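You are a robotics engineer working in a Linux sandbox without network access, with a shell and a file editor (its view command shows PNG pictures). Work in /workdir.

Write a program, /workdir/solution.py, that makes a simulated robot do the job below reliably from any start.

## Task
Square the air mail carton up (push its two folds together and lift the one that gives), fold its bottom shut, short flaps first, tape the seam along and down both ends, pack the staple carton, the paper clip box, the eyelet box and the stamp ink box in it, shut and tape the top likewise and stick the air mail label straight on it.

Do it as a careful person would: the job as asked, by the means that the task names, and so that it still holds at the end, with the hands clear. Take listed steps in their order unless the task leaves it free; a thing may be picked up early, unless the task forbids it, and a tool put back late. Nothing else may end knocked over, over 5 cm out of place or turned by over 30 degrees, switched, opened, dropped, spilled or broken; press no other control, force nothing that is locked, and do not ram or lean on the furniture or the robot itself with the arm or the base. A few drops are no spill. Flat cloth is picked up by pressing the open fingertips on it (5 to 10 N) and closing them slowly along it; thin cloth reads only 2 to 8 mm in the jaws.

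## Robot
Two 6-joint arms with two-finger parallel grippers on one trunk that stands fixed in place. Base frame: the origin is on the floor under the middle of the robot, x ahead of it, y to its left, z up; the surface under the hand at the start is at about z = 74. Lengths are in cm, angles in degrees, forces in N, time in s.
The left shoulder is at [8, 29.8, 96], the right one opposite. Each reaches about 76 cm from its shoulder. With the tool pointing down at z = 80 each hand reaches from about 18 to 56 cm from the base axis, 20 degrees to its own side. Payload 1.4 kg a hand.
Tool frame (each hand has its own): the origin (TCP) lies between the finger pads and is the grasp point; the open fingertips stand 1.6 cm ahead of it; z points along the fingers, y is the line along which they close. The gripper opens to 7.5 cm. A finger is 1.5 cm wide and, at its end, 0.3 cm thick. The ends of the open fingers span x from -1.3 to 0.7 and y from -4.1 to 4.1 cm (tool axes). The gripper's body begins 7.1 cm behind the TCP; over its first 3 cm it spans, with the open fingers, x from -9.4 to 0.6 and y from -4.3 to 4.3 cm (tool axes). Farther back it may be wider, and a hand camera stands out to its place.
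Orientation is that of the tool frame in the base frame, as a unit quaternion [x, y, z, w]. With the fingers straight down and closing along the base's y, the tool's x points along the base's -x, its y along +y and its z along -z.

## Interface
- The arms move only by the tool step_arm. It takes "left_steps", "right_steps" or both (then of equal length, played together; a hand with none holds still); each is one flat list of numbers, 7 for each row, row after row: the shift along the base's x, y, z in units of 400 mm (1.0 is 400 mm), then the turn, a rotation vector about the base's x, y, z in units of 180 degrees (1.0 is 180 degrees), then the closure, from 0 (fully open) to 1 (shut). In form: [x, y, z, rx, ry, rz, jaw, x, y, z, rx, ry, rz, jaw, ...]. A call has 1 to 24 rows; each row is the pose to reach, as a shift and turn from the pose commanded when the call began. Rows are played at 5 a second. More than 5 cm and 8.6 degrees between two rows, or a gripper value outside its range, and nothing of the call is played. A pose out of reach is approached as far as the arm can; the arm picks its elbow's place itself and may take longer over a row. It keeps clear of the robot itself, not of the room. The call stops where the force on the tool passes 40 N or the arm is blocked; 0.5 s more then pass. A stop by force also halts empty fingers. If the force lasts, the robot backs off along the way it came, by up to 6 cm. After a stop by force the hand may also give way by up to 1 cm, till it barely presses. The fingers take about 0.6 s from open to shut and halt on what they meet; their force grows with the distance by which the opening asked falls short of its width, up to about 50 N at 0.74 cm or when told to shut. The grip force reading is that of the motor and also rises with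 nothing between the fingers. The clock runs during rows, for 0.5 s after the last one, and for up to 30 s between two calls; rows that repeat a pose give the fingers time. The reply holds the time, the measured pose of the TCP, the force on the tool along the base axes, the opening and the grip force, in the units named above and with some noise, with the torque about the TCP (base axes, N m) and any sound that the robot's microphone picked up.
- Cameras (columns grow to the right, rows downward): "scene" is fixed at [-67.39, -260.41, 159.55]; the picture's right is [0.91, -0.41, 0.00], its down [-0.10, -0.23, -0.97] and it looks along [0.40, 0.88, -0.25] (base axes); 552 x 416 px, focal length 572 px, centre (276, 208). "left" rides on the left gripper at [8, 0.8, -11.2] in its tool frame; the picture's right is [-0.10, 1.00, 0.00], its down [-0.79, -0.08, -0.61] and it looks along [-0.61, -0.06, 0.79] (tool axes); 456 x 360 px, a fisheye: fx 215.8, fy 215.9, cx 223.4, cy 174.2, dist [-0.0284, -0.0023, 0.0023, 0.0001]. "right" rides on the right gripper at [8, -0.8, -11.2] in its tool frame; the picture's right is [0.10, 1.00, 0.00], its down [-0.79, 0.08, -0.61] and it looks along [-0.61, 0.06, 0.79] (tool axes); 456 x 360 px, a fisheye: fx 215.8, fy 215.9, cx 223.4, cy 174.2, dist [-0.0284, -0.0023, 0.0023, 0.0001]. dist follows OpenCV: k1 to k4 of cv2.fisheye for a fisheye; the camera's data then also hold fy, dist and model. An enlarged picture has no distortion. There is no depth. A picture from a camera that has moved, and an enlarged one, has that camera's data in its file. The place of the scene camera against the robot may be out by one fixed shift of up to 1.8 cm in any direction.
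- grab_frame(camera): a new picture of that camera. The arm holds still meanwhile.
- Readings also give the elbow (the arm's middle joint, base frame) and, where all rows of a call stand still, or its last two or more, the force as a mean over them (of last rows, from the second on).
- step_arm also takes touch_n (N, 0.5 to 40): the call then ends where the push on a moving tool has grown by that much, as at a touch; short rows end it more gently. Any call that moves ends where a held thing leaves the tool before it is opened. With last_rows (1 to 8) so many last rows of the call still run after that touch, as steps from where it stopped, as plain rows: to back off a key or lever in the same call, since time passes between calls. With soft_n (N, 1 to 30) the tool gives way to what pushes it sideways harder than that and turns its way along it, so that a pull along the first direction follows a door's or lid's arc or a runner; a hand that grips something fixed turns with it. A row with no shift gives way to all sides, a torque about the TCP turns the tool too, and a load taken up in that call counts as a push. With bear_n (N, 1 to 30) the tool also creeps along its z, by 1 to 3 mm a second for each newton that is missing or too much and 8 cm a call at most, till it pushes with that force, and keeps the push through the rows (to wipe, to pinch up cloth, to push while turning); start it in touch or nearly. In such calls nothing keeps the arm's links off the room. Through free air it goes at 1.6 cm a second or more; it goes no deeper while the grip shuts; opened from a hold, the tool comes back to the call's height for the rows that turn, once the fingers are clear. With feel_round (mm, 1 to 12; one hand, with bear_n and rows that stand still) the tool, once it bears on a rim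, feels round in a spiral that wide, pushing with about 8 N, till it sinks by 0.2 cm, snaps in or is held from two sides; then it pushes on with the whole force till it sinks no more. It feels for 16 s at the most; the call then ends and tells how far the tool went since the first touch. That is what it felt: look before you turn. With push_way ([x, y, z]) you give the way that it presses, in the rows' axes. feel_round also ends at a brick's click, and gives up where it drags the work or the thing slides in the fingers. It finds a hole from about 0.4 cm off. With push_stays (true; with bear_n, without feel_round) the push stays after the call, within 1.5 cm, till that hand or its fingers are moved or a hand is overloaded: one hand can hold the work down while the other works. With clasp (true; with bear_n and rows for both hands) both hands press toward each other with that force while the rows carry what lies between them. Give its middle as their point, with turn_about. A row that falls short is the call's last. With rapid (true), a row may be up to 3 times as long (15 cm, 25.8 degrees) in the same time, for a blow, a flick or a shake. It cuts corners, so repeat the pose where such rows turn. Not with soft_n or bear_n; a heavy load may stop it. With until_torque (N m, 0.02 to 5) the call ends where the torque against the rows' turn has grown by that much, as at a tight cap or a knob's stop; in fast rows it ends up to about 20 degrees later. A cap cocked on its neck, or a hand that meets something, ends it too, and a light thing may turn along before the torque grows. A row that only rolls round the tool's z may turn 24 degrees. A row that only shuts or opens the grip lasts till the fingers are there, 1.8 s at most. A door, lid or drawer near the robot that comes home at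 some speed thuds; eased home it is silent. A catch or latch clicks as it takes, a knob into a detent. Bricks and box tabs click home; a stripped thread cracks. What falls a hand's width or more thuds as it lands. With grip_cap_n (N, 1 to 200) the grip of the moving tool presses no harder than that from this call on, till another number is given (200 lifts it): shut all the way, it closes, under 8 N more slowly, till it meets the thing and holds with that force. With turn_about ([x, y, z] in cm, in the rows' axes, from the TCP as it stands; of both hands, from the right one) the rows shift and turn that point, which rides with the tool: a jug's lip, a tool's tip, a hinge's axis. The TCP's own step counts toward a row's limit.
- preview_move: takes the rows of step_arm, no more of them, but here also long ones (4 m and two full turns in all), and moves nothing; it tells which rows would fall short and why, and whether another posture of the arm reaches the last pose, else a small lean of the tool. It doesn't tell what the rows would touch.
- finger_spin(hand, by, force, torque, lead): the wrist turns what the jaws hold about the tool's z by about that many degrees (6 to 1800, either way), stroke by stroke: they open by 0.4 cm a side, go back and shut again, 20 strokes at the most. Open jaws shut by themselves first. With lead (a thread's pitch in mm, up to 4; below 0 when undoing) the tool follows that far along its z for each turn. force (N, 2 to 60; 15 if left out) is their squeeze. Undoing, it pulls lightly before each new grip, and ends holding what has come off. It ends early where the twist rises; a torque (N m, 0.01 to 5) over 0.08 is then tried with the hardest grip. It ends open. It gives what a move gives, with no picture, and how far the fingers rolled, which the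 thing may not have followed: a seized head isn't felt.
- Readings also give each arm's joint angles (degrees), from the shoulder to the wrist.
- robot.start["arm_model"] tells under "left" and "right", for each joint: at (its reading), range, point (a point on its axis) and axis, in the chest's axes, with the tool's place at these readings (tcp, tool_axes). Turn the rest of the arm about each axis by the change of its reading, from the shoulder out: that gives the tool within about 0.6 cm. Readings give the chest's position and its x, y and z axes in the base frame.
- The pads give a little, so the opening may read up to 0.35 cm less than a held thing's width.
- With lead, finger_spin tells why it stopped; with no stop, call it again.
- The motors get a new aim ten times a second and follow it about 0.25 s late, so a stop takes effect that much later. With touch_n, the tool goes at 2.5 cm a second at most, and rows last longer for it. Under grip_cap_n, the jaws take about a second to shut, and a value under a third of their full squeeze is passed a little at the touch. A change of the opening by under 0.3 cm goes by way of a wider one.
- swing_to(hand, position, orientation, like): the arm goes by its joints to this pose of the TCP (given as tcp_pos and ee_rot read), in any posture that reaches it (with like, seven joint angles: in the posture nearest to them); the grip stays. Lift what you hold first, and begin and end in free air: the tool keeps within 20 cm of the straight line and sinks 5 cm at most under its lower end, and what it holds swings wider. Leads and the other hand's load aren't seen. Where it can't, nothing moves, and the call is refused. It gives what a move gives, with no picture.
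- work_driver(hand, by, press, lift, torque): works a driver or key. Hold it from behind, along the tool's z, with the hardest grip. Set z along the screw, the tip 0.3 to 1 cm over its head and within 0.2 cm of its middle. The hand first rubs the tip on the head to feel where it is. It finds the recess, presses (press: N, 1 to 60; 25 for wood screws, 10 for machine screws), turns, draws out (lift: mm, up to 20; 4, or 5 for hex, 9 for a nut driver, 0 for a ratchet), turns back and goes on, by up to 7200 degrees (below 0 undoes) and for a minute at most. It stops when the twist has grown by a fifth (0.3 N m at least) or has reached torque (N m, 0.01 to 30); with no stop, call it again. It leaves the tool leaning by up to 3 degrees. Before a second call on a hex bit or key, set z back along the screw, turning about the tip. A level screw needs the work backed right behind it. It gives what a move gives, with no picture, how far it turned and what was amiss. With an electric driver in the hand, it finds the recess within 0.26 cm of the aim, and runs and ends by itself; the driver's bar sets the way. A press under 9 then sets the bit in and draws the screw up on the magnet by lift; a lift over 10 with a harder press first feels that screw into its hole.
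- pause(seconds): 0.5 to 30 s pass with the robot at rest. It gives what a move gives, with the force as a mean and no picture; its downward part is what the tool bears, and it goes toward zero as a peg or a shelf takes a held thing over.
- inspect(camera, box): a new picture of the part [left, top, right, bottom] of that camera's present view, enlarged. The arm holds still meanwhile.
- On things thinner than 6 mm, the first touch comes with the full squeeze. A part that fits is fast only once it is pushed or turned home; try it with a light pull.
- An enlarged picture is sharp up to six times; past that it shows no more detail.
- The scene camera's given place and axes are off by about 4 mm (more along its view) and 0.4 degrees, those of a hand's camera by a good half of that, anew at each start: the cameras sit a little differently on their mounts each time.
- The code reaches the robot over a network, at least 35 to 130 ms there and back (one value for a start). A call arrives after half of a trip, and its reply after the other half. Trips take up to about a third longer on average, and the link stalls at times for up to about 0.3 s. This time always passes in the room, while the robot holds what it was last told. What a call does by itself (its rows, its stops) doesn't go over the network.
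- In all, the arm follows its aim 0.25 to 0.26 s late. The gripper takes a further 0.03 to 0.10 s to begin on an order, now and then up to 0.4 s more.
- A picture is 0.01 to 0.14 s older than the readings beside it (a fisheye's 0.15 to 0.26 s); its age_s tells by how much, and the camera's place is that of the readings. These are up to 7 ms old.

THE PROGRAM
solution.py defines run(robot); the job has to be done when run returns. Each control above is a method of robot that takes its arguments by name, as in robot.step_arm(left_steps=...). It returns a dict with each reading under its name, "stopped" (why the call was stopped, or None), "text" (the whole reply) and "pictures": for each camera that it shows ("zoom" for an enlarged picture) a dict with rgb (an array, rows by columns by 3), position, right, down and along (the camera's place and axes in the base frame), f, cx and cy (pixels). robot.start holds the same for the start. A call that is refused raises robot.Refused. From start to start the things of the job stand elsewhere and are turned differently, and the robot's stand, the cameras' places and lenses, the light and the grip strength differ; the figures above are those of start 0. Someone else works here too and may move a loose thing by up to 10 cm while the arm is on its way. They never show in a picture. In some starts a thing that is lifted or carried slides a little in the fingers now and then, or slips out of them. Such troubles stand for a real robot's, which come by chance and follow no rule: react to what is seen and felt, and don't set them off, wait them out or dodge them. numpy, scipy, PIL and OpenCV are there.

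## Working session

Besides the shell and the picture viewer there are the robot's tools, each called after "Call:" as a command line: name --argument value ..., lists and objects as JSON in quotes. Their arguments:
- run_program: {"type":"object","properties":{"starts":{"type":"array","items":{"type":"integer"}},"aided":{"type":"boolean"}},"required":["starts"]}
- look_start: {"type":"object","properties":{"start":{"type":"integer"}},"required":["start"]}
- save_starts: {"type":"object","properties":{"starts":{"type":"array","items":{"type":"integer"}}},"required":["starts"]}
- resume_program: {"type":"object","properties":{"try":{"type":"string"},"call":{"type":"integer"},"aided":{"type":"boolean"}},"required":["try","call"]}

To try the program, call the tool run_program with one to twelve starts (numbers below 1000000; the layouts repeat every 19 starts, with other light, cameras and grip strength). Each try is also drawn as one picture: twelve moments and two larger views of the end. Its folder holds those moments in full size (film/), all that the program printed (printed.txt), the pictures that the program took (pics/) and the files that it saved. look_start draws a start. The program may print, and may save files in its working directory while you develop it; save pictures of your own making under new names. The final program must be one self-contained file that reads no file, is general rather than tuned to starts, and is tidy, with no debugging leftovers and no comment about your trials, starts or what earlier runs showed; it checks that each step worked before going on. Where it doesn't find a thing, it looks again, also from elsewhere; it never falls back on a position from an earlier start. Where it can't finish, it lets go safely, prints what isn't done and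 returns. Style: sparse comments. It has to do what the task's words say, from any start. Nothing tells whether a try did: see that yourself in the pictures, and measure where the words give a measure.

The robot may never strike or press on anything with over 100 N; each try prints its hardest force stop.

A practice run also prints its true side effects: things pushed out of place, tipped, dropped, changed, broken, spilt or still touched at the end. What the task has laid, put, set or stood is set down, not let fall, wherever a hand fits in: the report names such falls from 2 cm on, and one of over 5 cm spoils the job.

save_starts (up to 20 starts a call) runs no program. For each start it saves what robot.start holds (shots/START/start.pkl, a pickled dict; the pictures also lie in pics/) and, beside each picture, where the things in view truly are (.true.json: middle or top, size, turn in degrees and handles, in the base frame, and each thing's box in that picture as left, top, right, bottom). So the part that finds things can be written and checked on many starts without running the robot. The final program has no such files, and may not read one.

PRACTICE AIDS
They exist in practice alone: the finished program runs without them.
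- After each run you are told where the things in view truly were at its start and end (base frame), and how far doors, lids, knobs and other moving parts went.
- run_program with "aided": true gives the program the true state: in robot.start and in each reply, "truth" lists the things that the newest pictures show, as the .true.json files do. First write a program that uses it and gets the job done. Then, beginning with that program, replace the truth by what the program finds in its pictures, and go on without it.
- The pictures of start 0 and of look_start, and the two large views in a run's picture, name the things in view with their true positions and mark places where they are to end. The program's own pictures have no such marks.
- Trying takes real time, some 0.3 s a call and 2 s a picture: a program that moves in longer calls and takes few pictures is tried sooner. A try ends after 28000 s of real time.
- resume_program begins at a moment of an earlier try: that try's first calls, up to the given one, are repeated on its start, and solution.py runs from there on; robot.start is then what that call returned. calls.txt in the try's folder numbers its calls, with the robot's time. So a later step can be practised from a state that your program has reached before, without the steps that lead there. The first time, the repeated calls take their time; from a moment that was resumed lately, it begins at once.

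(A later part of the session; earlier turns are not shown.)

```bash
cd /workdir && cat src/b_things.py src/c_room.py src/e_bench.py
```

```text
# ---------------------------------------------------------------- the things, as sets of boxes

LENGTH, WIDTH, CARD, FLAP = 21.0, 14.0, 0.38, 7.1
ROLL, LEANING = vec(-10.65, 5.95, 0), rot(Y, 28)
BOXES = {"staple carton": ("green", (7.5, 4.5, 3.0)), "stamp ink box": ("purple", (8.5, 3.4, 3.4)),
         "paper clip box": ("red", (7.0, 5.0, 2.4)), "eyelet box": ("yellow", (5.5, 4.0, 2.8))}


def box(middle, size, R=np.eye(3)):
    """A box as the 3 x 4 map of the cube from -1 to 1."""
    return np.column_stack([R * np.array(size) / 2, middle])


def drum(middle, radius, height, count):
    half = np.pi / count / 2
    return [box(middle, (2 * radius * np.cos(half), 2 * radius * np.sin(half), height), rot(Z, 180 * k / count))
            for k in range(count)]


def carton_boxes(shape):
    """x runs along the seam, z from the bottom to the top.

    Shape: the corners' angle, then the angles of the bottom and of the top flaps, long and short by turns."""
    a, b = vec(-LENGTH / 2, -WIDTH / 2, 0), vec(LENGTH / 2, -WIDTH / 2, 0)
    side = WIDTH * flat(180 - shape[0])
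    corners = [a, b, b + side, a + side]
    boxes = []
    for k in range(4):
        along = corners[(k + 1) % 4] - corners[k]
        length = np.linalg.norm(along)
        along = along / length
        out, hinge = vec(along[1], -along[0], 0), 4.65 if k % 2 else 5.05
        middle = corners[k] + along * length / 2 + out * CARD / 2
        boxes.append(box(middle, (length + 0.3, CARD, 2 * hinge), np.column_stack([along, out, Z])))
        for up, angle in ((-Z, shape[1 + k]), (Z, shape[5 + k])):
            c, s = np.cos(np.radians(angle)), np.sin(np.radians(angle))
            way = c * up - s * out
            boxes.append(box(middle + hinge * up + way * FLAP / 2, (length - 0.2, CARD, FLAP),
                             np.column_stack([along, c * out + s * up, way])))
    return boxes


def gun_boxes(_):
    """The origin is the roller's middle; x runs from the handle to it and y toward the roll."""
    return (drum(ROLL, 5.33, 4.8, 10) + [box((-4.15, 4.6, 0), (13.6, 0.1, 4.8), rot(Z, -57))]
            + drum(ROLL + 2.42 * Z, 3.62, 0.1, 8) + [box((-23.0, 3.15, -0.25), (12.95, 1.9, 2.7))])


class Thing:
    """A pose, a shape that sets its boxes, each box's colour, and points whose colours tell it from other things.

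    It counts as seen where the share "sure" of its outline is found."""

    def __init__(self, build, colours, sure=0.0, shape=(), probes=()):
        self.build, self.colours, self.sure, self.probes = build, np.array(colours), sure, probes
        self.pose, self.shape = Pose(), np.array(shape, float)

    def at(self, pose=None, shape=None):
        thing = copy.copy(self)
        thing.pose, thing.shape = pose or self.pose, np.array(self.shape if shape is None else shape, float)
        return thing

    def boxes(self):
        boxes = self.pose.R @ np.array(self.build(self.shape))
        boxes[:, :, 3] += self.pose.p
        return boxes

    def stepped(self, step):
        return self.at(Pose(self.pose.p + step[:3], turn(step[3:6]) @ self.pose.R), self.shape + step[6:])


def lattice(xs, ys, zs):
    return np.array(list(itertools.product(xs, ys, zs)), float)


def small_box(name):
    colour, size = BOXES[name]
    return Thing(lambda shape: [box((0, 0, shape[2] / 2), shape)], [colour], 0.42, size,
                 [(lattice((-0.4, 0, 0.4), (-0.36, 0.36), (0.3, 0.8)) * size, [colour])])


CARTON = Thing(carton_boxes, ["card"] * 12, 0.7, [90] + [0] * 8)
FLAT_CARTON = Thing(carton_boxes, ["card"] * 12, 0.7, [2] + [0] * 8, [
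    (lattice((-22, -15, -7, 1, 8), (-6.3,), (-10, -7, 0, 7, 10)), ["card"]),
    (np.vstack([lattice((-27, 13), (-7,), (-9, 0, 9)), lattice((-20, -7, 6), (-7,), (-15, 15))]), ["table"])])
GUN = Thing(gun_boxes, ["orange"] * 11 + ["blue"] * 9, 0.52, probes=[
    ([ROLL + 2.4 * Z + 4.4 * flat(a) for a in range(0, 360, 60)], ["orange"]),
    ([ROLL + 2.4 * Z] + [(x, 3.15, 0) for x in (-28, -26, -24, -21, -19)], ["blue"])])
LABEL = Thing(lambda _: [box((0, 0, 0), (11.4, 7.5, 0.05))], ["white"], 0.6, probes=[
    (lattice((-4.2, 0, 4.2), (-2.6, 0, 2.6), (0,)), ["white"]), (lattice((-7.2, 7.2), (-2.5, 0, 2.5), (0,)), ["dark"]),
    (lattice((-4, 0, 4), (-5.2,), (0,)), ["dark"]), (lattice((-4, 0, 4), (5.2,), (0,)), ["dark"])])
HELD_LABEL = Thing(LABEL.build, ["paper"], 0.3)
FEEDER = Thing(lambda _: [box((2.6, 0, -3.6), (11.8, 12.0, 7.8))], ["black"])
POSTER = Thing(lambda _: [box(LEANING[:, 2] * 15.5, (0.3, 42.5, 31), LEANING)], ["white"], 0.42, probes=[
    (lattice((0,), (-19, -10, 0, 10, 19), (1.5, 8, 15)) @ LEANING.T, ["white", "card"]),
    (lattice((0,), (-12, -4, 4, 12), (6, 16, 24)) @ LEANING.T, ["card"]),
    (np.vstack([lattice((-2.5,), (-18, -6, 6, 18), (0,)), lattice((0,), (-24, 24), (0,))]), ["table"])])
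POSTER_STAND = Thing(lambda _: [box((12, 0, 6), (11, 42.5, 12))], ["white"])


# ---------------------------------------------------------------- keeping clear of things

def beads(a, b, radius, count):
    return np.column_stack([np.linspace(a, b, count), np.full(count, radius)])


def placed(pose, balls):
    return np.column_stack([pose @ balls[:, :3], balls[:, 3]])


@functools.cache
def hand_balls(hand, opening):
    """The gripper as balls (x, y, z, radius) in the tool frame; the first six are its camera."""
    balls = [[(8.5, 0.8 * SIDE[hand], -11.9, 1.9)], beads((0, 0, -11.9), (6, 0.8 * SIDE[hand], -11.9), 0.9, 5),
             beads((-4.4, 0, -10), (-4.4, 0, -17), 3.1, 3)]
    for side in (-1, 0, 1):
        balls.append(beads((-7.8, 2.7 * side, -8.3), (-0.9, 2.7 * side, -8.3), 2.0, 3))
    for side in (-1, 1):
        for z, flare, thick, count in ((1.3, -0.9, 0.3, 2), (0, -1.9, 0.5, 2), (-1.5, -3.1, 0.7, 3), (-3, -4.9, 1.4, 4),
                                       (-4.4, -7.5, 2.1, 4), (-6, -9.3, 3.2, 4)):
            y, r = side * (opening + thick) / 2, max(thick / 2, 0.3)
            balls.append(beads((0.65 - r, y, z), (flare + r, y, z), r, count))
    return np.vstack(balls)


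def arm_balls(hand, pose, opening=0.0):
    """The upper arm (six balls), forearm, wrist and gripper as balls in the base frame."""
    _, (_, shoulder, elbow, knuckle, wrist, _), axes = chain(hand, joints(hand, pose)[0])
    bend = knuckle - rot(axes[2], FORE_BEND) @ unit(knuckle - elbow) * 24.5
    return np.vstack([beads(shoulder, elbow, 4.2, 6), beads(bend, knuckle, 3.8, 8),
                      beads(wrist, wrist + 5 * axes[4], 3.5, 3), placed(pose, hand_balls(hand, round(opening, 1)))])


def apart(a, b):
    return (cdist(a[:, :3], b[:, :3]) - a[:, None, 3] - b[:, 3]).min()


def clear_of(balls, boxes):
    half = np.linalg.norm(boxes[:, :, :3], axis=1)
    out = np.abs((balls[:, :3] - boxes[:, None, :, 3]) @ (boxes[:, :, :3] / half[:, None])) - half[:, None]
    return (np.linalg.norm(np.maximum(out, 0), axis=2) + np.minimum(out.max(axis=2), 0) - balls[:, 3]).min()


def by_joints(hand, poses, count):
    """So many poses, evenly spread along the joints' straight way through the given ones."""
    q = np.array([joints(hand, pose)[0] for pose in poses])
    along = np.cumsum([0, *np.abs(np.diff(q, axis=0) * (1, 1, 1, 0.7, 0.6, 0.4)).max(axis=1) + 1e-6])
    marks = np.linspace(0, along[-1], count + 1)[1:]
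    return [chain(hand, row)[0] for row in np.column_stack([np.interp(marks, along, column) for column in q.T])]


def facing(hand, yaw, pitch, swing=0.0, roll=0.0):
    """Tool axes: pitched down from the yaw, swung toward the other hand, and rolled."""
    return rot(Z, yaw) @ rot(Y, pitch) @ rot(Z, -SIDE[hand] * swing) @ frame(X, -Z) @ rot(Z, SIDE[hand] * roll)


def stance(hand, x, y, z, yaw, pitch, swing=0.0, roll=0.0):
    """A pose given for the left hand, mirrored for the right."""
    return Pose((x, SIDE[hand] * y, z), facing(hand, SIDE[hand] * yaw, pitch, swing, roll))


def leaning(yaw, lean, roll=0.0):
    """Tool axes for a hand whose body leans toward the yaw."""
    return down(yaw + 180, lean) @ rot(Z, roll)


HOME = {h: stance(h, 30, 36, 101, 0, 78) for h in HANDS}
FIXTURES = np.array([box((2, 0, 81.5), (28, 90, 7)), box((-7, 0, 110), (9, 9, 50))])
NOTHING = np.zeros((0, 4))


class Room:
    """What stands about, and how the hands get past it."""

    def __init__(self, arms):
        self.arms, self.things = arms, {}
        self.held = {h: NOTHING for h in HANDS}
        self.fixed = {"table": [box((50, 0, 78), (64, 200, 8))], "walls": [box((56, 0, 95), (2, 200, 60), LEANING)]}

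    def obstacles(self, but=()):
        boxes = {**self.fixed, **{name: thing.boxes() for name, thing in self.things.items()}}
        return np.concatenate([FIXTURES] + [boxes[name] for name in boxes if name not in but])

    def balls(self, hand, pose, opening=None):
        opening = self.arms.opening[hand] if opening is None else opening
        return np.vstack([arm_balls(hand, pose, opening), placed(pose, self.held[hand])])

    def gap(self, hand, pose, obstacles, opening=None):
        balls = self.balls(hand, pose, opening)
        return min(clear_of(balls[6:], obstacles), apart(balls[17:], balls[:6]) - 1)

    def ease(self, hand, path, obstacles, opening=None):
        """The least room that the hand has on this path: to things in cm, to its joints' stops in 8 degrees."""
        poses = [w[0] if isinstance(w, tuple) else w for w in path]
        least = min(margin(hand, pose) for pose in poses) / 8
        return least if least < 0 else min(least, *(self.gap(hand, pose, obstacles, opening) for pose in poses))

    def easiest(self, hand, options, path, but=(), opening=None, enough=2.5):
        """The first option whose path has room enough, or else the one with most, and its room."""
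        obstacles, best = self.obstacles(but), (None, -np.inf)
        for option in options:
            ease = self.ease(hand, path(option), obstacles, opening)
            if ease > best[1] + 0.05:
                best = option, ease
            if ease >= enough:
                break
        return best

    def ways(self, hand, goal, opening, slack):
        """Ways to the goal that keep clear of the room, the simplest first."""
        start, obstacles = self.arms.want[hand], self.obstacles()
        ends = [(pose, self.gap(hand, pose, obstacles, opening) - 0.3, margin(hand, pose)) for pose in (start, goal)]
        least = min(8, ends[0][2] - 1, ends[1][2] - 1) - 3 * slack

        def free(pose):
            wanted = min(3.0, *(gap + 0.25 * pose.gap(end)[0] for end, gap, _ in ends)) - slack
            return margin(hand, pose) > least and self.gap(hand, pose, obstacles, opening) > wanted

        def offs(pose):
            near = [pose.shifted(by) for by in (7 * Z, 13 * Z, -7 * pose.R[:, 2], 8 * SIDE[hand] * Y + 5 * Z)]
            return [[]] + [[off] for off in near if all(free(p) for p in by_joints(hand, [pose, off], 3))]

        pairs = [(a, b) for a in offs(start) for b in offs(goal)]
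        vias = sorted((a + middle + b for a, b in pairs for middle in ([], [HOME[hand]])), key=len)
        dice = np.random.default_rng(0)
        between = (joints(hand, start)[0] + joints(hand, goal)[0]) / 2
        for k in range(len(vias) + 150):
            if k >= len(vias):
                a, b = pairs[dice.integers(len(pairs))]
                q = np.clip(between + dice.normal((0, -15, 0, -10, 0, 0), (25, 15, 20, 25, 25, 30)), *LIMITS.T)
                vias.append(a + [chain(hand, q)[0]] + b)
            if all(free(pose) for pose in vias[k]):
                way = by_joints(hand, [start] + vias[k] + [goal], 20)
                if all(free(way[i]) for i in np.argsort(np.arange(20) * 7 % 20)):
                    yield way

    def travel(self, left=None, right=None, opening=None, **options):
        """Takes the hands to these poses through free air, by another way if they are stopped."""
        goals = {h: goal for h, goal in zip(HANDS, (left, right)) if goal is not None}
        asked = opening if isinstance(opening, dict) else {h: opening for h in goals}
        for skip in range(3):
            moves = next(filter(None, (self.route(goals, asked, skip, slack) for slack in (0, 0.8, 1.6, 2.4))), None)
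            if not moves:
                raise Failed("there is no free way for the hands")
            if not any(self.arms.move(**paths, opening=asked, **options) for paths in moves):
                for h in self.arms.lost & goals.keys():
                    self.arms.regain(h)
                return
        raise Failed("the hands are held up on their way")

    def route(self, goals, asked, skip, slack):
        """The moves, of both hands at once or of one after the other, that keep the arms apart."""
        arms = self.arms
        wide = {h: max(arms.opening[h], asked.get(h) or 0) for h in HANDS}
        finders = {h: itertools.islice(self.ways(h, goals[h], wide[h], slack), skip, None) if h in goals else iter([[arms.want[h]]])
                   for h in HANDS}
        first = {h: self.balls(h, arms.want[h], wide[h]) for h in HANDS}
        last = {h: self.balls(h, goals.get(h, arms.want[h]), wide[h]) for h in HANDS}
        wanted = min(2.5, apart(*first.values()) - 0.3, apart(*last.values()) - 0.3) - slack / 2
        found = {h: [] for h in HANDS}
        for _ in range(12):
            for h in HANDS:
                found[h] += [(way, [self.balls(h, p, wide[h]) for p in way]) for way in itertools.islice(finders[h], 1)]
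            for (way_l, balls_l), (way_r, balls_r) in itertools.product(found["left"], found["right"]):
                left, right = {"left": way_l}, {"right": way_r}
                for moves, pairs in (
                        ([left | right], zip(balls_l, balls_r)),
                        ([left, right], [(b, first["right"]) for b in balls_l] + [(last["left"], b) for b in balls_r]),
                        ([right, left], [(first["left"], b) for b in balls_r] + [(b, last["right"]) for b in balls_l])):
                    if (len(moves) > 1 or len(goals) > 1) and all(apart(a, b) > wanted for a, b in pairs):
                        return [paths for paths in moves if paths.keys() <= goals.keys()]
        return None


# ---------------------------------------------------------------- keeping track of the things

SURVEY = ((28, 36, 102, 0, 80), (38, 34, 107, 0, 60), (31, 20, 104, -52, 68), (37, 33, 90, -1, 50, 48, 12),
          (41, 16, 89, -3, 86, -7, 105), (40, 14, 90, 16, 35, 12, 81), (36, 18, 87, -23, 101, 19, -103),
          (34, 15, 98, -5, 26, 41, -96))
LOOKOUTS = ((29, 32, 101, -27, 72), (28, 36, 102, 0, 80), (38, 34, 107, 0, 60), (27, 22, 105, -45, 62))
LYING = np.column_stack([Y, Z, X])
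ON_TABLE = (3, 3, 0, 0, 0, 10)
GUN_HEIGHT, LABEL_HEIGHT = TABLE + 2.9, TABLE + 7.5


def mottle(views, points):
    """How much the colour changes along a row of points."""
    total = 0.0
    for view in views:
        red, _, blue = view.read(view.rgb, view.pixels(points)[None])[0].T
        total += np.abs(np.diff((red - blue)[view.shows(points)])).sum()
    return total


class Bench:
    """The arms, the eyes and what is known of the table."""

    def __init__(self, robot):
        self.arms = Arms(robot)
        self.room, self.eyes = Room(self.arms), Eyes(self.arms)
        self.things, self.carried, self.grips = self.room.things, {}, {}
        self.near = self.left_end = self.right_end = self.spot = self.flat_spot = self.gun_home = self.gun_park = None

    def views(self, hands=HANDS, hiding=HANDS):
        held = np.vstack([NOTHING] + [placed(self.arms.pose(h), self.room.held[h]) for h in hiding])
        return [self.eyes.view(h, held) for h in hands]

    def look_from(self, place, hands=HANDS):
        hands = [h for h in hands if not len(self.room.held[h])]
        self.room.travel(**{h: stance(h, *place) for h in hands}, opening=0, hold=1)
        return self.views(hands)

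    def survey(self):
        """Finds the things and, from how they look out of many postures, the arms' flaws."""
        wanted = {"gun": (GUN.at(Pose((50, -20, GUN_HEIGHT))), range(-180, 180, 12)),
                  "label": (LABEL.at(Pose((55, -25, LABEL_HEIGHT))), range(-80, 81, 10)),
                  "poster": (POSTER.at(Pose((60, 0, TABLE))), range(-30, 31, 10)),
                  **{name: (small_box(name).at(Pose((45, 20, TABLE))), range(0, 180, 20)) for name in BOXES}}
        for places in (SURVEY, LOOKOUTS[::-1] + SURVEY[3:], SURVEY):
            views = [view for place in places for view in self.look_from(place)]
            carton = find(FLAT_CARTON.at(Pose((42, 14, TABLE + 7.38), LYING)), ON_TABLE, views[:6], 40, range(-90, 90, 10),
                          step=2.5, doubt=np.diag(np.tile((0.6, 0.6, 0.6, 2, 2, 2), 6) ** 2)).thing
            carton = self.eyes.calibrate([carton], [ON_TABLE], views, (40, 30, 20, 14, 9, 6)).thing
            views = [self.eyes.righted(view) for view in views]
            bottom, top = (mottle(views, carton.pose @ lattice(np.linspace(-23, 9, 80), (-6.2,), (z,))) for z in (-4.3, 4.3))
            if top > bottom:
                carton = carton.at(carton.pose.turned(Z, 180, carton.pose @ (-7, 0, 0)))
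            found = {"carton": carton}
            for name, (thing, yaws) in wanted.items():
                found[name] = find(thing, ON_TABLE, views[:8], 55, yaws).thing
            fit = self.eyes.calibrate(list(found.values()), [ON_TABLE] * len(found), views, (12, 9, 6, 4, 3))
            if fit.sure:
                self.things.update(zip(found, fit.things))
                return self.map_table([self.eyes.righted(view) for view in views[:8]])
        raise Failed("not all things were found")

    def map_table(self, views):
        xs, ys = np.arange(8.0, 50), np.arange(-85.0, 86)
        rows = [lattice((x,), ys, (TABLE,)) for x in xs]
        seen = np.array([np.max([v.shows(row) * v.read(v.masks["table"], v.pixels(row)[None])[0] for v in views], axis=0)
                         for row in rows])
        first = np.argmax(seen[:, np.abs(ys) < 55].mean(axis=1) > 0.45)
        ends = ys[seen[first + 3:first + 15].mean(axis=0) > 0.5]
        self.near, self.right_end, self.left_end = xs[first], ends[0], ends[-1]
        self.room.fixed = {"table": [box((self.near + 37, 0, TABLE - 2), (76, 180, 4))],
                           "walls": [box((self.near + 76, 0, 100), (2, 180, 80)), box((50, self.left_end + 1, 100), (120, 2, 80))],
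                           "feeder": FEEDER.at(self.things["label"].pose).boxes(),
                           "stand": POSTER_STAND.at(self.things["poster"].pose).boxes()}
        foot = self.things["poster"].pose @ lattice((0,), np.linspace(-21, 21, 43), (0,))
        far = foot[np.abs(foot[:, 1]) < 13, 0].min(initial=99)
        self.spot = vec(min(max(42, self.near + 13), far - 14.5), 2, TABLE)

    def see(self, name, views, spread=ON_TABLE, radius=13, yaws=range(-45, 46, 15)):
        """Whether the views show the thing where it should be or round about; notes its place."""
        fit = locate(self.things[name], spread, views, radius, yaws)
        if fit.sure:
            self.things[name] = fit.thing
        return fit.sure

    def seek(self, name, spread=ON_TABLE, others=()):
        """Looks for the thing, as it should be or in one of these other states, from one lookout after the other."""
        views, states = [], [self.things[name], *others]
        for place in LOOKOUTS:
            views += self.look_from(place)
            for reach in [(13, range(-45, 46, 15)), (40, range(-180, 180, 15))][:1 + (place != LOOKOUTS[0])]:
                fit = max((locate(state, spread, views, *reach) for state in states), key=lambda fit: fit.share)
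                if fit.sure:
                    self.things[name] = fit.thing
                    return views
        raise Failed(f"the {name} is not to be seen")

    def hover(self, name, plan, opening, spread=ON_TABLE):
        """Takes the hands to the poses that plan() gives for the thing; says whether it is still where it was."""
        before, goals = self.things[name], plan()
        self.room.travel(**goals, opening=opening, hold=1)
        views = self.views(HANDS if name == "carton" else goals)
        if not (self.see(name, views, spread) and before.pose.near(self.things[name].pose, 1.5, 5)):
            self.seek(name, spread)
        if not before.pose.near(self.things[name].pose, 2.5, 8):
            return False
        goals = plan()
        if not all(goal.near(self.arms.want[h], 2.5, 10) for h, goal in goals.items()):
            self.room.travel(**goals, opening=opening)
        return True

    def follow(self, name, plan, opening, spread=ON_TABLE):
        """Hovers over the thing, wherever it has been moved to."""
        if not any(self.hover(name, plan, opening, spread) for _ in range(4)):
            raise Failed(f"the {name} does not stay where it is seen")

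    def both(self, path, **options):
        return self.arms.move(**{h: path(h) for h in HANDS}, **options)
```

```bash
cd /workdir && cat src/f_carry.py src/h_fold.py
```

```text
# ---------------------------------------------------------------- carrying the tape gun and the boxes

GUN_BALLS = np.vstack([beads((-28, 3.15, 0), (-17, 3.15, 0), 1.5, 5), beads((-4, 2, 0), (-0.5, 0.3, 0), 2.4, 2),
                       [(*(ROLL + 3.1 * flat(a)), 2.6) for a in range(0, 360, 45)]])
GUN_MIDDLE, GUN_WEIGHT, HANDLE = vec(-12, 4.5, 0), 4.5, 2.2
FORWARD = [Pose((-22.6, 3.15, -0.7), down(0, lean)) for lean in (0, -8, -16, 10)]
BACKWARD = Pose((-19.4, 3.15, -0.7), down(180))

# In the carton: the box's place along and across the seam and its tilt; the hand's lean and its place along the box.
SLOTS = {"staple carton": (2.3, -3.0, -13, -4, 2.0), "paper clip box": (-6.0, 1.9, 9, 29, -0.2),
         "eyelet box": (-5.7, -3.7, -17, 30, 0.3), "stamp ink box": (2.5, 2.0, 2.5, 0, 2.8)}


def way_up(pose, balls, rise):
    """From the table up into the air, out from under the robot's beam first where that is needed."""
    out = max(0, 17.5 - (placed(pose, balls) @ (1, 0, 0, -1)).min()) * X
    return [pose.shifted(by) for by in ([0.3 * Z, out + 0.3 * Z] if out[0] else []) + [out + rise * Z]]


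def holds(bench, hand, width):
    return abs(bench.arms.width(hand) - width) < 1


def take_up(bench, hand, name, grip, balls, weight, rise, width, **squeeze):
    """Grips the thing under the hand and lifts it; says whether it has come along."""
    arms, at = bench.arms, bench.things[name].pose @ grip
    wide, balls = arms.opening[hand], placed(grip.inv(), balls)
    if not (arms.go(hand, at.shifted(2.5 * Z), speed=14) or arms.go(hand, at, speed=4, hold=1)):
        arms.grip(hand, 0, **squeeze)
        if holds(bench, hand, width):
            bench.room.held[hand], arms.load[hand] = balls, (weight[0] * Z, grip.inv() @ weight[1])
            arms.wait(0.5)
            stopped = arms.go(hand, way_up(at, balls, rise), speed=9)
            if holds(bench, hand, width):
                if not stopped:
                    bench.carried[name], bench.grips[hand] = bench.things.pop(name), grip
                    return True
                arms.go(hand, at, speed=8)
    let_go(bench, hand, wide)
    arms.go(hand, at.shifted(rise * Z))
    return False


def let_go(bench, hand, opening):
    arms = bench.arms
    bench.room.held[hand], arms.load[hand], arms.point[hand] = NOTHING, (np.zeros(3), TIP), TIP
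    arms.go(hand, arms.want[hand])
    arms.grip(hand, opening, grip_cap_n=200)


def set_down(bench, hand, name, pose, grip, rise, width, opening):
    """Carries the held thing to the pose and leaves it there; says whether it stayed in the hand so long."""
    arms, end = bench.arms, pose @ grip
    *low, high = way_up(end, bench.room.held[hand], rise)
    bench.room.travel(**{hand: high}, speed=15, spin=30)
    kept = holds(bench, hand, width)
    if kept:
        arms.go(hand, (low[-1] if low else end).shifted(2 * Z), speed=12)
        arms.go(hand, low[::-1] + [end], speed=4, hold=1)
    let_go(bench, hand, opening)
    if kept:
        arms.shift(hand, rise * Z)
    bench.things[name] = bench.carried.pop(name).at(pose)
    return kept


def gun_grip(bench, grips, poses):
    """The easiest of the grips for the gun at all these poses."""
    return bench.room.easiest("right", grips, lambda grip: [(pose @ grip).shifted(z * Z) for pose in poses for z in (0, 10)],
                              but=("gun", "carton", "table"), opening=5.5, enough=2.2)


def take_gun(bench, grips, goals=()):
    """Picks the gun up; returns the grip, or None if it has been moved or has not come along."""
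    def grip():
        return gun_grip(bench, grips, [bench.things["gun"].pose, *goals])[0]

    if bench.hover("gun", lambda: {"right": (bench.things["gun"].pose @ grip()).shifted(10 * Z)}, 5.5):
        chosen, bench.gun_home = grip(), bench.gun_home or bench.things["gun"].pose
        if take_up(bench, "right", "gun", chosen, GUN_BALLS, (GUN_WEIGHT, GUN_MIDDLE), 11, HANDLE):
            return chosen
    return None


def lay_gun(bench, goal, grip):
    """Sets the held gun down and says whether it is then seen to lie at the goal."""
    if not (set_down(bench, "right", "gun", goal, grip, 11, HANDLE, 5.5) and bench.see("gun", bench.views(["right"]))):
        bench.seek("gun")
    return goal.near(bench.things["gun"].pose, 2.5, 10)


def move_gun(bench, goal):
    for _ in range(6):
        if (grip := take_gun(bench, FORWARD, [goal])) and lay_gun(bench, goal, grip):
            return
    raise Failed("the tape gun could not be moved")


def draw_gun(bench):
    """Picks the gun up the way round that taping needs."""
    for _ in range(5):
        pose = bench.things["gun"].pose
        if not pose.near(bench.gun_park, 3, 12) and gun_grip(bench, [BACKWARD], [pose])[1] < 1:
            move_gun(bench, bench.gun_park)
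        if grip := take_gun(bench, [BACKWARD]):
            return grip
    raise Failed("the tape gun could not be picked up")


def parking_place(bench):
    """A place aside for the gun, turned so far that it can be gripped from either end."""
    best, lane = (None, -np.inf), work_room(bench, "right")
    obstacles = bench.room.obstacles(("gun", "carton", "table"))
    places = lattice(np.arange(bench.near + 6, 50, 2), np.arange(-30, bench.right_end + 8, -2), range(25, 75, 6))
    costs = 0.02 * np.linalg.norm(places[:, :2] - (36, -38), axis=1)
    for (x, y, yaw), cost in zip(places[np.argsort(costs)], np.sort(costs)):
        pose = Pose((x, y, GUN_HEIGHT), rot(Z, yaw)) @ Pose(-ROLL)
        balls = placed(pose, GUN_BALLS)
        score = min(clear_of(balls, obstacles), apart(balls, lane) + 0.5, margin("right", pose @ BACKWARD) / 8, 2.5)
        if "carton" in bench.things:
            score = min(score, clear_of(balls, bench.things["carton"].boxes()))
        if score - cost > best[1]:
            score = min(score, gun_grip(bench, [BACKWARD], [pose])[1], gun_grip(bench, FORWARD[:1], [pose])[1])
            best = max(best, (pose, score - cost), key=lambda pair: pair[1])
    return best[0]


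def box_opening(thing):
    return min(OPEN, thing.shape[1] + 2.8)


def box_grips(thing, lean, along, skew=0, tilt=0):
    """A grip across the box from either end."""
    height = max(thing.shape[2] - 1.7, 0.8) + 0.06 * abs(tilt)
    return [Pose(R=rot(Z, end)) @ tip(vec(along, 0, height), down(skew, lean) @ rot(X, tilt)) for end in (0, 180)]


def easiest_grip(bench, name, thing, grips):
    return bench.room.easiest("left", grips, lambda grip: [(thing.pose @ grip).shifted(z * Z) for z in (0.3, 7)],
                              but=(name, "table", "carton"), opening=box_opening(thing), enough=1.8)


def packing_grip(bench, name, thing):
    return easiest_grip(bench, name, thing, box_grips(thing, *SLOTS[name][3:]))


def any_grip(bench, name, thing):
    """The most upright grip that has room, and that room."""
    slants = itertools.product((0, 15, -15, 30, 40, 48), (0, 15, -15), (0, 8, -8))
    return easiest_grip(bench, name, thing, [
        grip for lean, skew, tilt in sorted(slants, key=lambda slant: np.abs(slant) @ (1, 1.5, 4))
        for grip in box_grips(thing, lean, (1.9 - thing.shape[0] / 2) * (lean > 30), skew, tilt)])


def take_box(bench, name, choose):
    """Picks the box up with the grip that is chosen for it; returns that grip, or None if the box has not come along."""
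    def grip():
        return choose(bench, name, bench.things[name])

    if not bench.hover(name, lambda: {"left": (bench.things[name].pose @ grip()[0]).shifted(7 * Z)}, box_opening(bench.things[name])):
        return None
    (chosen, ease), (length, width, height) = grip(), bench.things[name].shape
    balls = beads((-length / 3, 0, height / 2), (length / 3, 0, height / 2), width / 2, 3)
    if ease > 0.3 and take_up(bench, "left", name, chosen, balls, (1.0, height / 2 * Z), 7, width, grip_cap_n=25):
        return chosen
    seek_box(bench, name)
    return None


def draw_near(bench, name):
    """Hooks the open fingertips behind a box that is too far off to be gripped, and pulls."""
    arms, shoulder = bench.arms, vec(6, 30, TABLE)

    def stroke():
        thing = bench.things[name]
        pull = unit(shoulder + 30 * X - thing.pose.p)
        behind = np.min(thing.shape[:2] / 2 / (np.abs(pull @ thing.pose.R)[:2] + 1e-6)) + 0.6
        top = thing.pose.p + (thing.shape[2] - 0.6) * Z - behind * pull
        points = [top + 6 * Z, top, top + 10 * pull]
        leans = [facing("left", heading(top - shoulder), pitch, 0, roll) for roll in (0, 70, -70) for pitch in (60, 50, 42)]
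        R = bench.room.easiest("left", leans, lambda R: [tip(p, R) for p in points], but=(name,), opening=2.5, enough=2)[0]
        return [tip(p, R) for p in points], pull

    if not bench.hover(name, lambda: {"left": stroke()[0][0]}, 2.5):
        return
    (_, top, end), pull = stroke()
    arms.go("left", [top, (top, -2 * Z)], speed=6, hold=1) or arms.go("left", (end, 2 * pull - 2 * Z), speed=6)
    arms.go("left", [arms.want["left"].shifted(-0.7 * pull), arms.want["left"].shifted(7 * Z - pull)])
    bench.things[name] = bench.things[name].at(bench.things[name].pose.shifted(9 * pull))
    if not bench.see(name, bench.views(["left"])):
        seek_box(bench, name)


def readiness(bench, name, thing):
    """Over 1 where the box is out of the carton's way and can be gripped as it is to be packed."""
    return min(thing.pose.p[1] - 27, clear_of(work_room(bench, "left"), thing.boxes()), packing_grip(bench, name, thing)[1])


def free_spot(bench, name, grip):
    thing, best = bench.carried[name], (None, -np.inf)
    others = [bench.things[other].pose.p for other in BOXES if other in bench.things] + [vec(0, 0, 0)]
    spots = lattice(np.arange(max(bench.near + 5, 27), 56, 2), np.arange(31, bench.left_end - 6, 2), (TABLE,))
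    costs = 0.3 * np.maximum(11 - cdist(spots, others).min(axis=1), 0) + 0.01 * np.linalg.norm(spots - (46, 34, TABLE), axis=1)
    for spot, cost in zip(spots[np.argsort(costs)], np.sort(costs)):
        if 1.8 - cost > best[1]:
            there = thing.at(Pose(spot, rot(Z, heading(spot - (6, 30, 0)) - heading(grip.R[:, 1]) + 90)))
            score = min(readiness(bench, name, there), easiest_grip(bench, name, there, [grip])[1], 1.8)
            best = max(best, (there.pose, score - cost), key=lambda pair: pair[1])
    return best[0]


def put_aside(bench, name, grip):
    thing = bench.carried[name]
    if not (set_down(bench, "left", name, free_spot(bench, name, grip), grip, 7, thing.shape[1], box_opening(thing))
            and bench.see(name, bench.views(["left"]))):
        seek_box(bench, name)


def stage_box(bench, name, ready):
    """Moves the box till it lies so that ready() gives over 1 for it."""
    for _ in range(8):
        thing = bench.things[name]
        if ready(thing) > 1:
            return
        if any_grip(bench, name, thing)[1] < 1:
            draw_near(bench, name)
        elif grip := take_box(bench, name, any_grip):
            put_aside(bench, name, grip)
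    raise Failed(f"the {name} could not be brought within reach")


def seek_box(bench, name):
    """Looks for a box that may have fallen on any of its sides."""
    thing, views = bench.things[name], []
    length, width, height = BOXES[name][1]
    for k, place in enumerate(LOOKOUTS * 2):
        views += bench.look_from(place, HANDS[:1 + k // len(LOOKOUTS)])
        fits = [find(thing.at(shape=shape), ON_TABLE, views[-4:], 55, range(0, 180, 20))
                for shape in ((length, width, height), (length, height, width), (width, height, length))]
        fit = max(fits, key=lambda fit: fit.count * fit.share * (1.1 if fit is fits[0] else 1))
        if fit.sure:
            bench.things[name] = fit.thing
            return
    raise Failed(f"the {name} is not to be seen")


def make_room(bench):
    feeder = np.concatenate([bench.room.fixed["feeder"], bench.things["label"].boxes()])
    for y in np.arange(-2, 4.1, 0.5):
        bench.flat_spot = vec(bench.spot[0], y, TABLE)
        if clear_of(arm_balls("right", beside_fold("right", Pose(bench.flat_spot), FOLD_GAP, 0)), feeder) > 1:
            break
    bench.room.travel(**HOME)
    bench.gun_park = parking_place(bench)
    move_gun(bench, bench.gun_park)
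    bench.room.travel(right=HOME["right"])
    for name in sorted(BOXES, key=lambda name: bench.things[name].pose.p[0]):
        stage_box(bench, name, lambda thing: readiness(bench, name, thing))


# ---------------------------------------------------------------- folding the flaps

LONG, SHORT = (0, 2), (1, 3)
PLOUGH = {"left": vec(-5.2, 1.9, -2.5), "right": vec(0.65, -2.3, -3.5)}


def swung(inward, angle):
    """The way in which a flap points when it is folded so far."""
    return np.cos(np.radians(angle)) * Z + np.sin(np.radians(angle)) * inward


def flaps(bench, pair):
    carton = bench.things["carton"]
    return carton.shape[np.add(pair, upper(carton))]


def note_flaps(bench, pair, angles):
    carton = bench.things["carton"] = bench.things["carton"].at()
    carton.shape[np.add(pair, upper(carton))] = angles


def check_flaps(bench, pair):
    """Looks at these two upper flaps, which may be more open than is hoped, and gives their angles."""
    def agreement(angles):
        note_flaps(bench, pair, angles)
        carton, total = bench.things["carton"], 0
        for view in views:
            which, _, points, out = view.outline(carton.colours, carton.boxes())
            if len(which):
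                miss = view.edges(carton.colours[which], points, out, 5)
                total += np.sum(np.abs(miss) < 2.5) - np.sum(miss > 99)
        return total

    views, hoped = [], flaps(bench, pair)
    for place in LOOKOUTS:
        views += bench.look_from(place)
        bench.see("carton", views, LOOSE)
        best = flaps(bench, pair)
        for k in (0, 1):
            trials = [best] + [np.where(np.arange(2) == k, angle, best) for angle in np.arange(0, best[k] - 9, 6)]
            best = trials[np.argmax([agreement(angles) + 8 * (angles is best) for angles in trials])]
        note_flaps(bench, pair, best)
        if bench.see("carton", views, LOOSE):
            return flaps(bench, pair)
    note_flaps(bench, pair, hoped)
    bench.seek("carton", LOOSE)
    return flaps(bench, pair)


def fold_short(bench):
    """Bends both short flaps far past flat and holds them there, so that they spring back to level."""
    def at(h, angle, force=0.0, swing=42):
        rim = rim_of(bench.things["carton"])
        inward = -SIDE[h] * rim.R[:, 0]
        way = swung(inward, angle + 90)
        point = rim.p - 10.7 * inward - 0.4 * Z + 5.3 * swung(inward, angle) - 0.5 * way
        return tip(point, facing(h, heading(rim.R[:, 0]) - 90, 78 if swing > 30 else 88, swing, 90)), force * way

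    for _ in range(4):
        herd(bench)
        if not bench.hover("carton", lambda: {h: at(h, -50)[0].shifted(3 * Z) for h in HANDS}, 0, LOOSE):
            continue
        if not bench.both(lambda h: [at(h, -25)] + [at(h, angle, 3) for angle in (0, 20, 45, 65, 90)]
                          + [at(h, angle, 3, 24) for angle in (105, 125, 146)], speed=7):
            bench.arms.wait(12)
        bench.both(lambda h: [at(h, angle, 0, 24) for angle in (120, 90, 55)] + [at(h, 60, 0, 50)[0].shifted(9.5 * Z)], speed=10)
        note_flaps(bench, SHORT, 93)
        if check_flaps(bench, SHORT).min() > 70:
            return
    raise Failed("the short flaps did not fold")


def fold_long(bench):
    """Ploughs the long flaps down with the sides of the fingers; they spring back to a roof."""
    arms = bench.arms

    def at(h, angle, share=0.0):
        rim = rim_of(bench.things["carton"])
        yaw, inward = heading(rim.R[:, 0]) - 90, -SIDE[h] * rim.R[:, 1]
        slope = np.interp(angle, (0, 30, 50, 70, 85), (45, 50, 62, 78, 86))
        R = facing(h, yaw, slope + 14, 55) if h == "left" else facing(h, yaw, 110 - slope, 55, 45)
        edge = rim @ (2.5 * SIDE[h], 7.2 * SIDE[h], 0) + FLAP * swung(inward, angle)
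        way = np.clip(angle + 8, 35, 90)
        return Pose(edge - R @ PLOUGH[h], R), 7 * share / np.cos(np.radians(way - max(angle, 0))) * swung(inward, way + 90)

    for _ in range(4):
        herd(bench, slack=2)
        first = min(flaps(bench, LONG).min(), 20)
        if not bench.hover("carton", lambda: {h: at(h, first - 10)[0].shifted(6.5 * Z) for h in HANDS}, 0, LOOSE):
            continue
        arms.point.update(PLOUGH)
        if not (bench.both(lambda h: at(h, first - 10), speed=10) or bench.both(
                lambda h: [at(h, first + rise, share) for rise, share in ((0, 0.3), (8, 0.8), (20, 1))]
                + [at(h, angle, 1) for angle in (42, 55, 70, 88)], speed=4, hold=1)):
            arms.wait(8)
        bench.both(lambda h: [at(h, 70, 0.4), at(h, 50), at(h, 30), at(h, 30)[0].shifted(5 * Z)], speed=8)
        arms.point.update(left=TIP, right=TIP)
        note_flaps(bench, LONG, 52)
        if check_flaps(bench, LONG).min() > 40:
            return
    raise Failed("the long flaps did not fold")


def fold_shut(bench):
    fold_short(bench)
    fold_long(bench)
```

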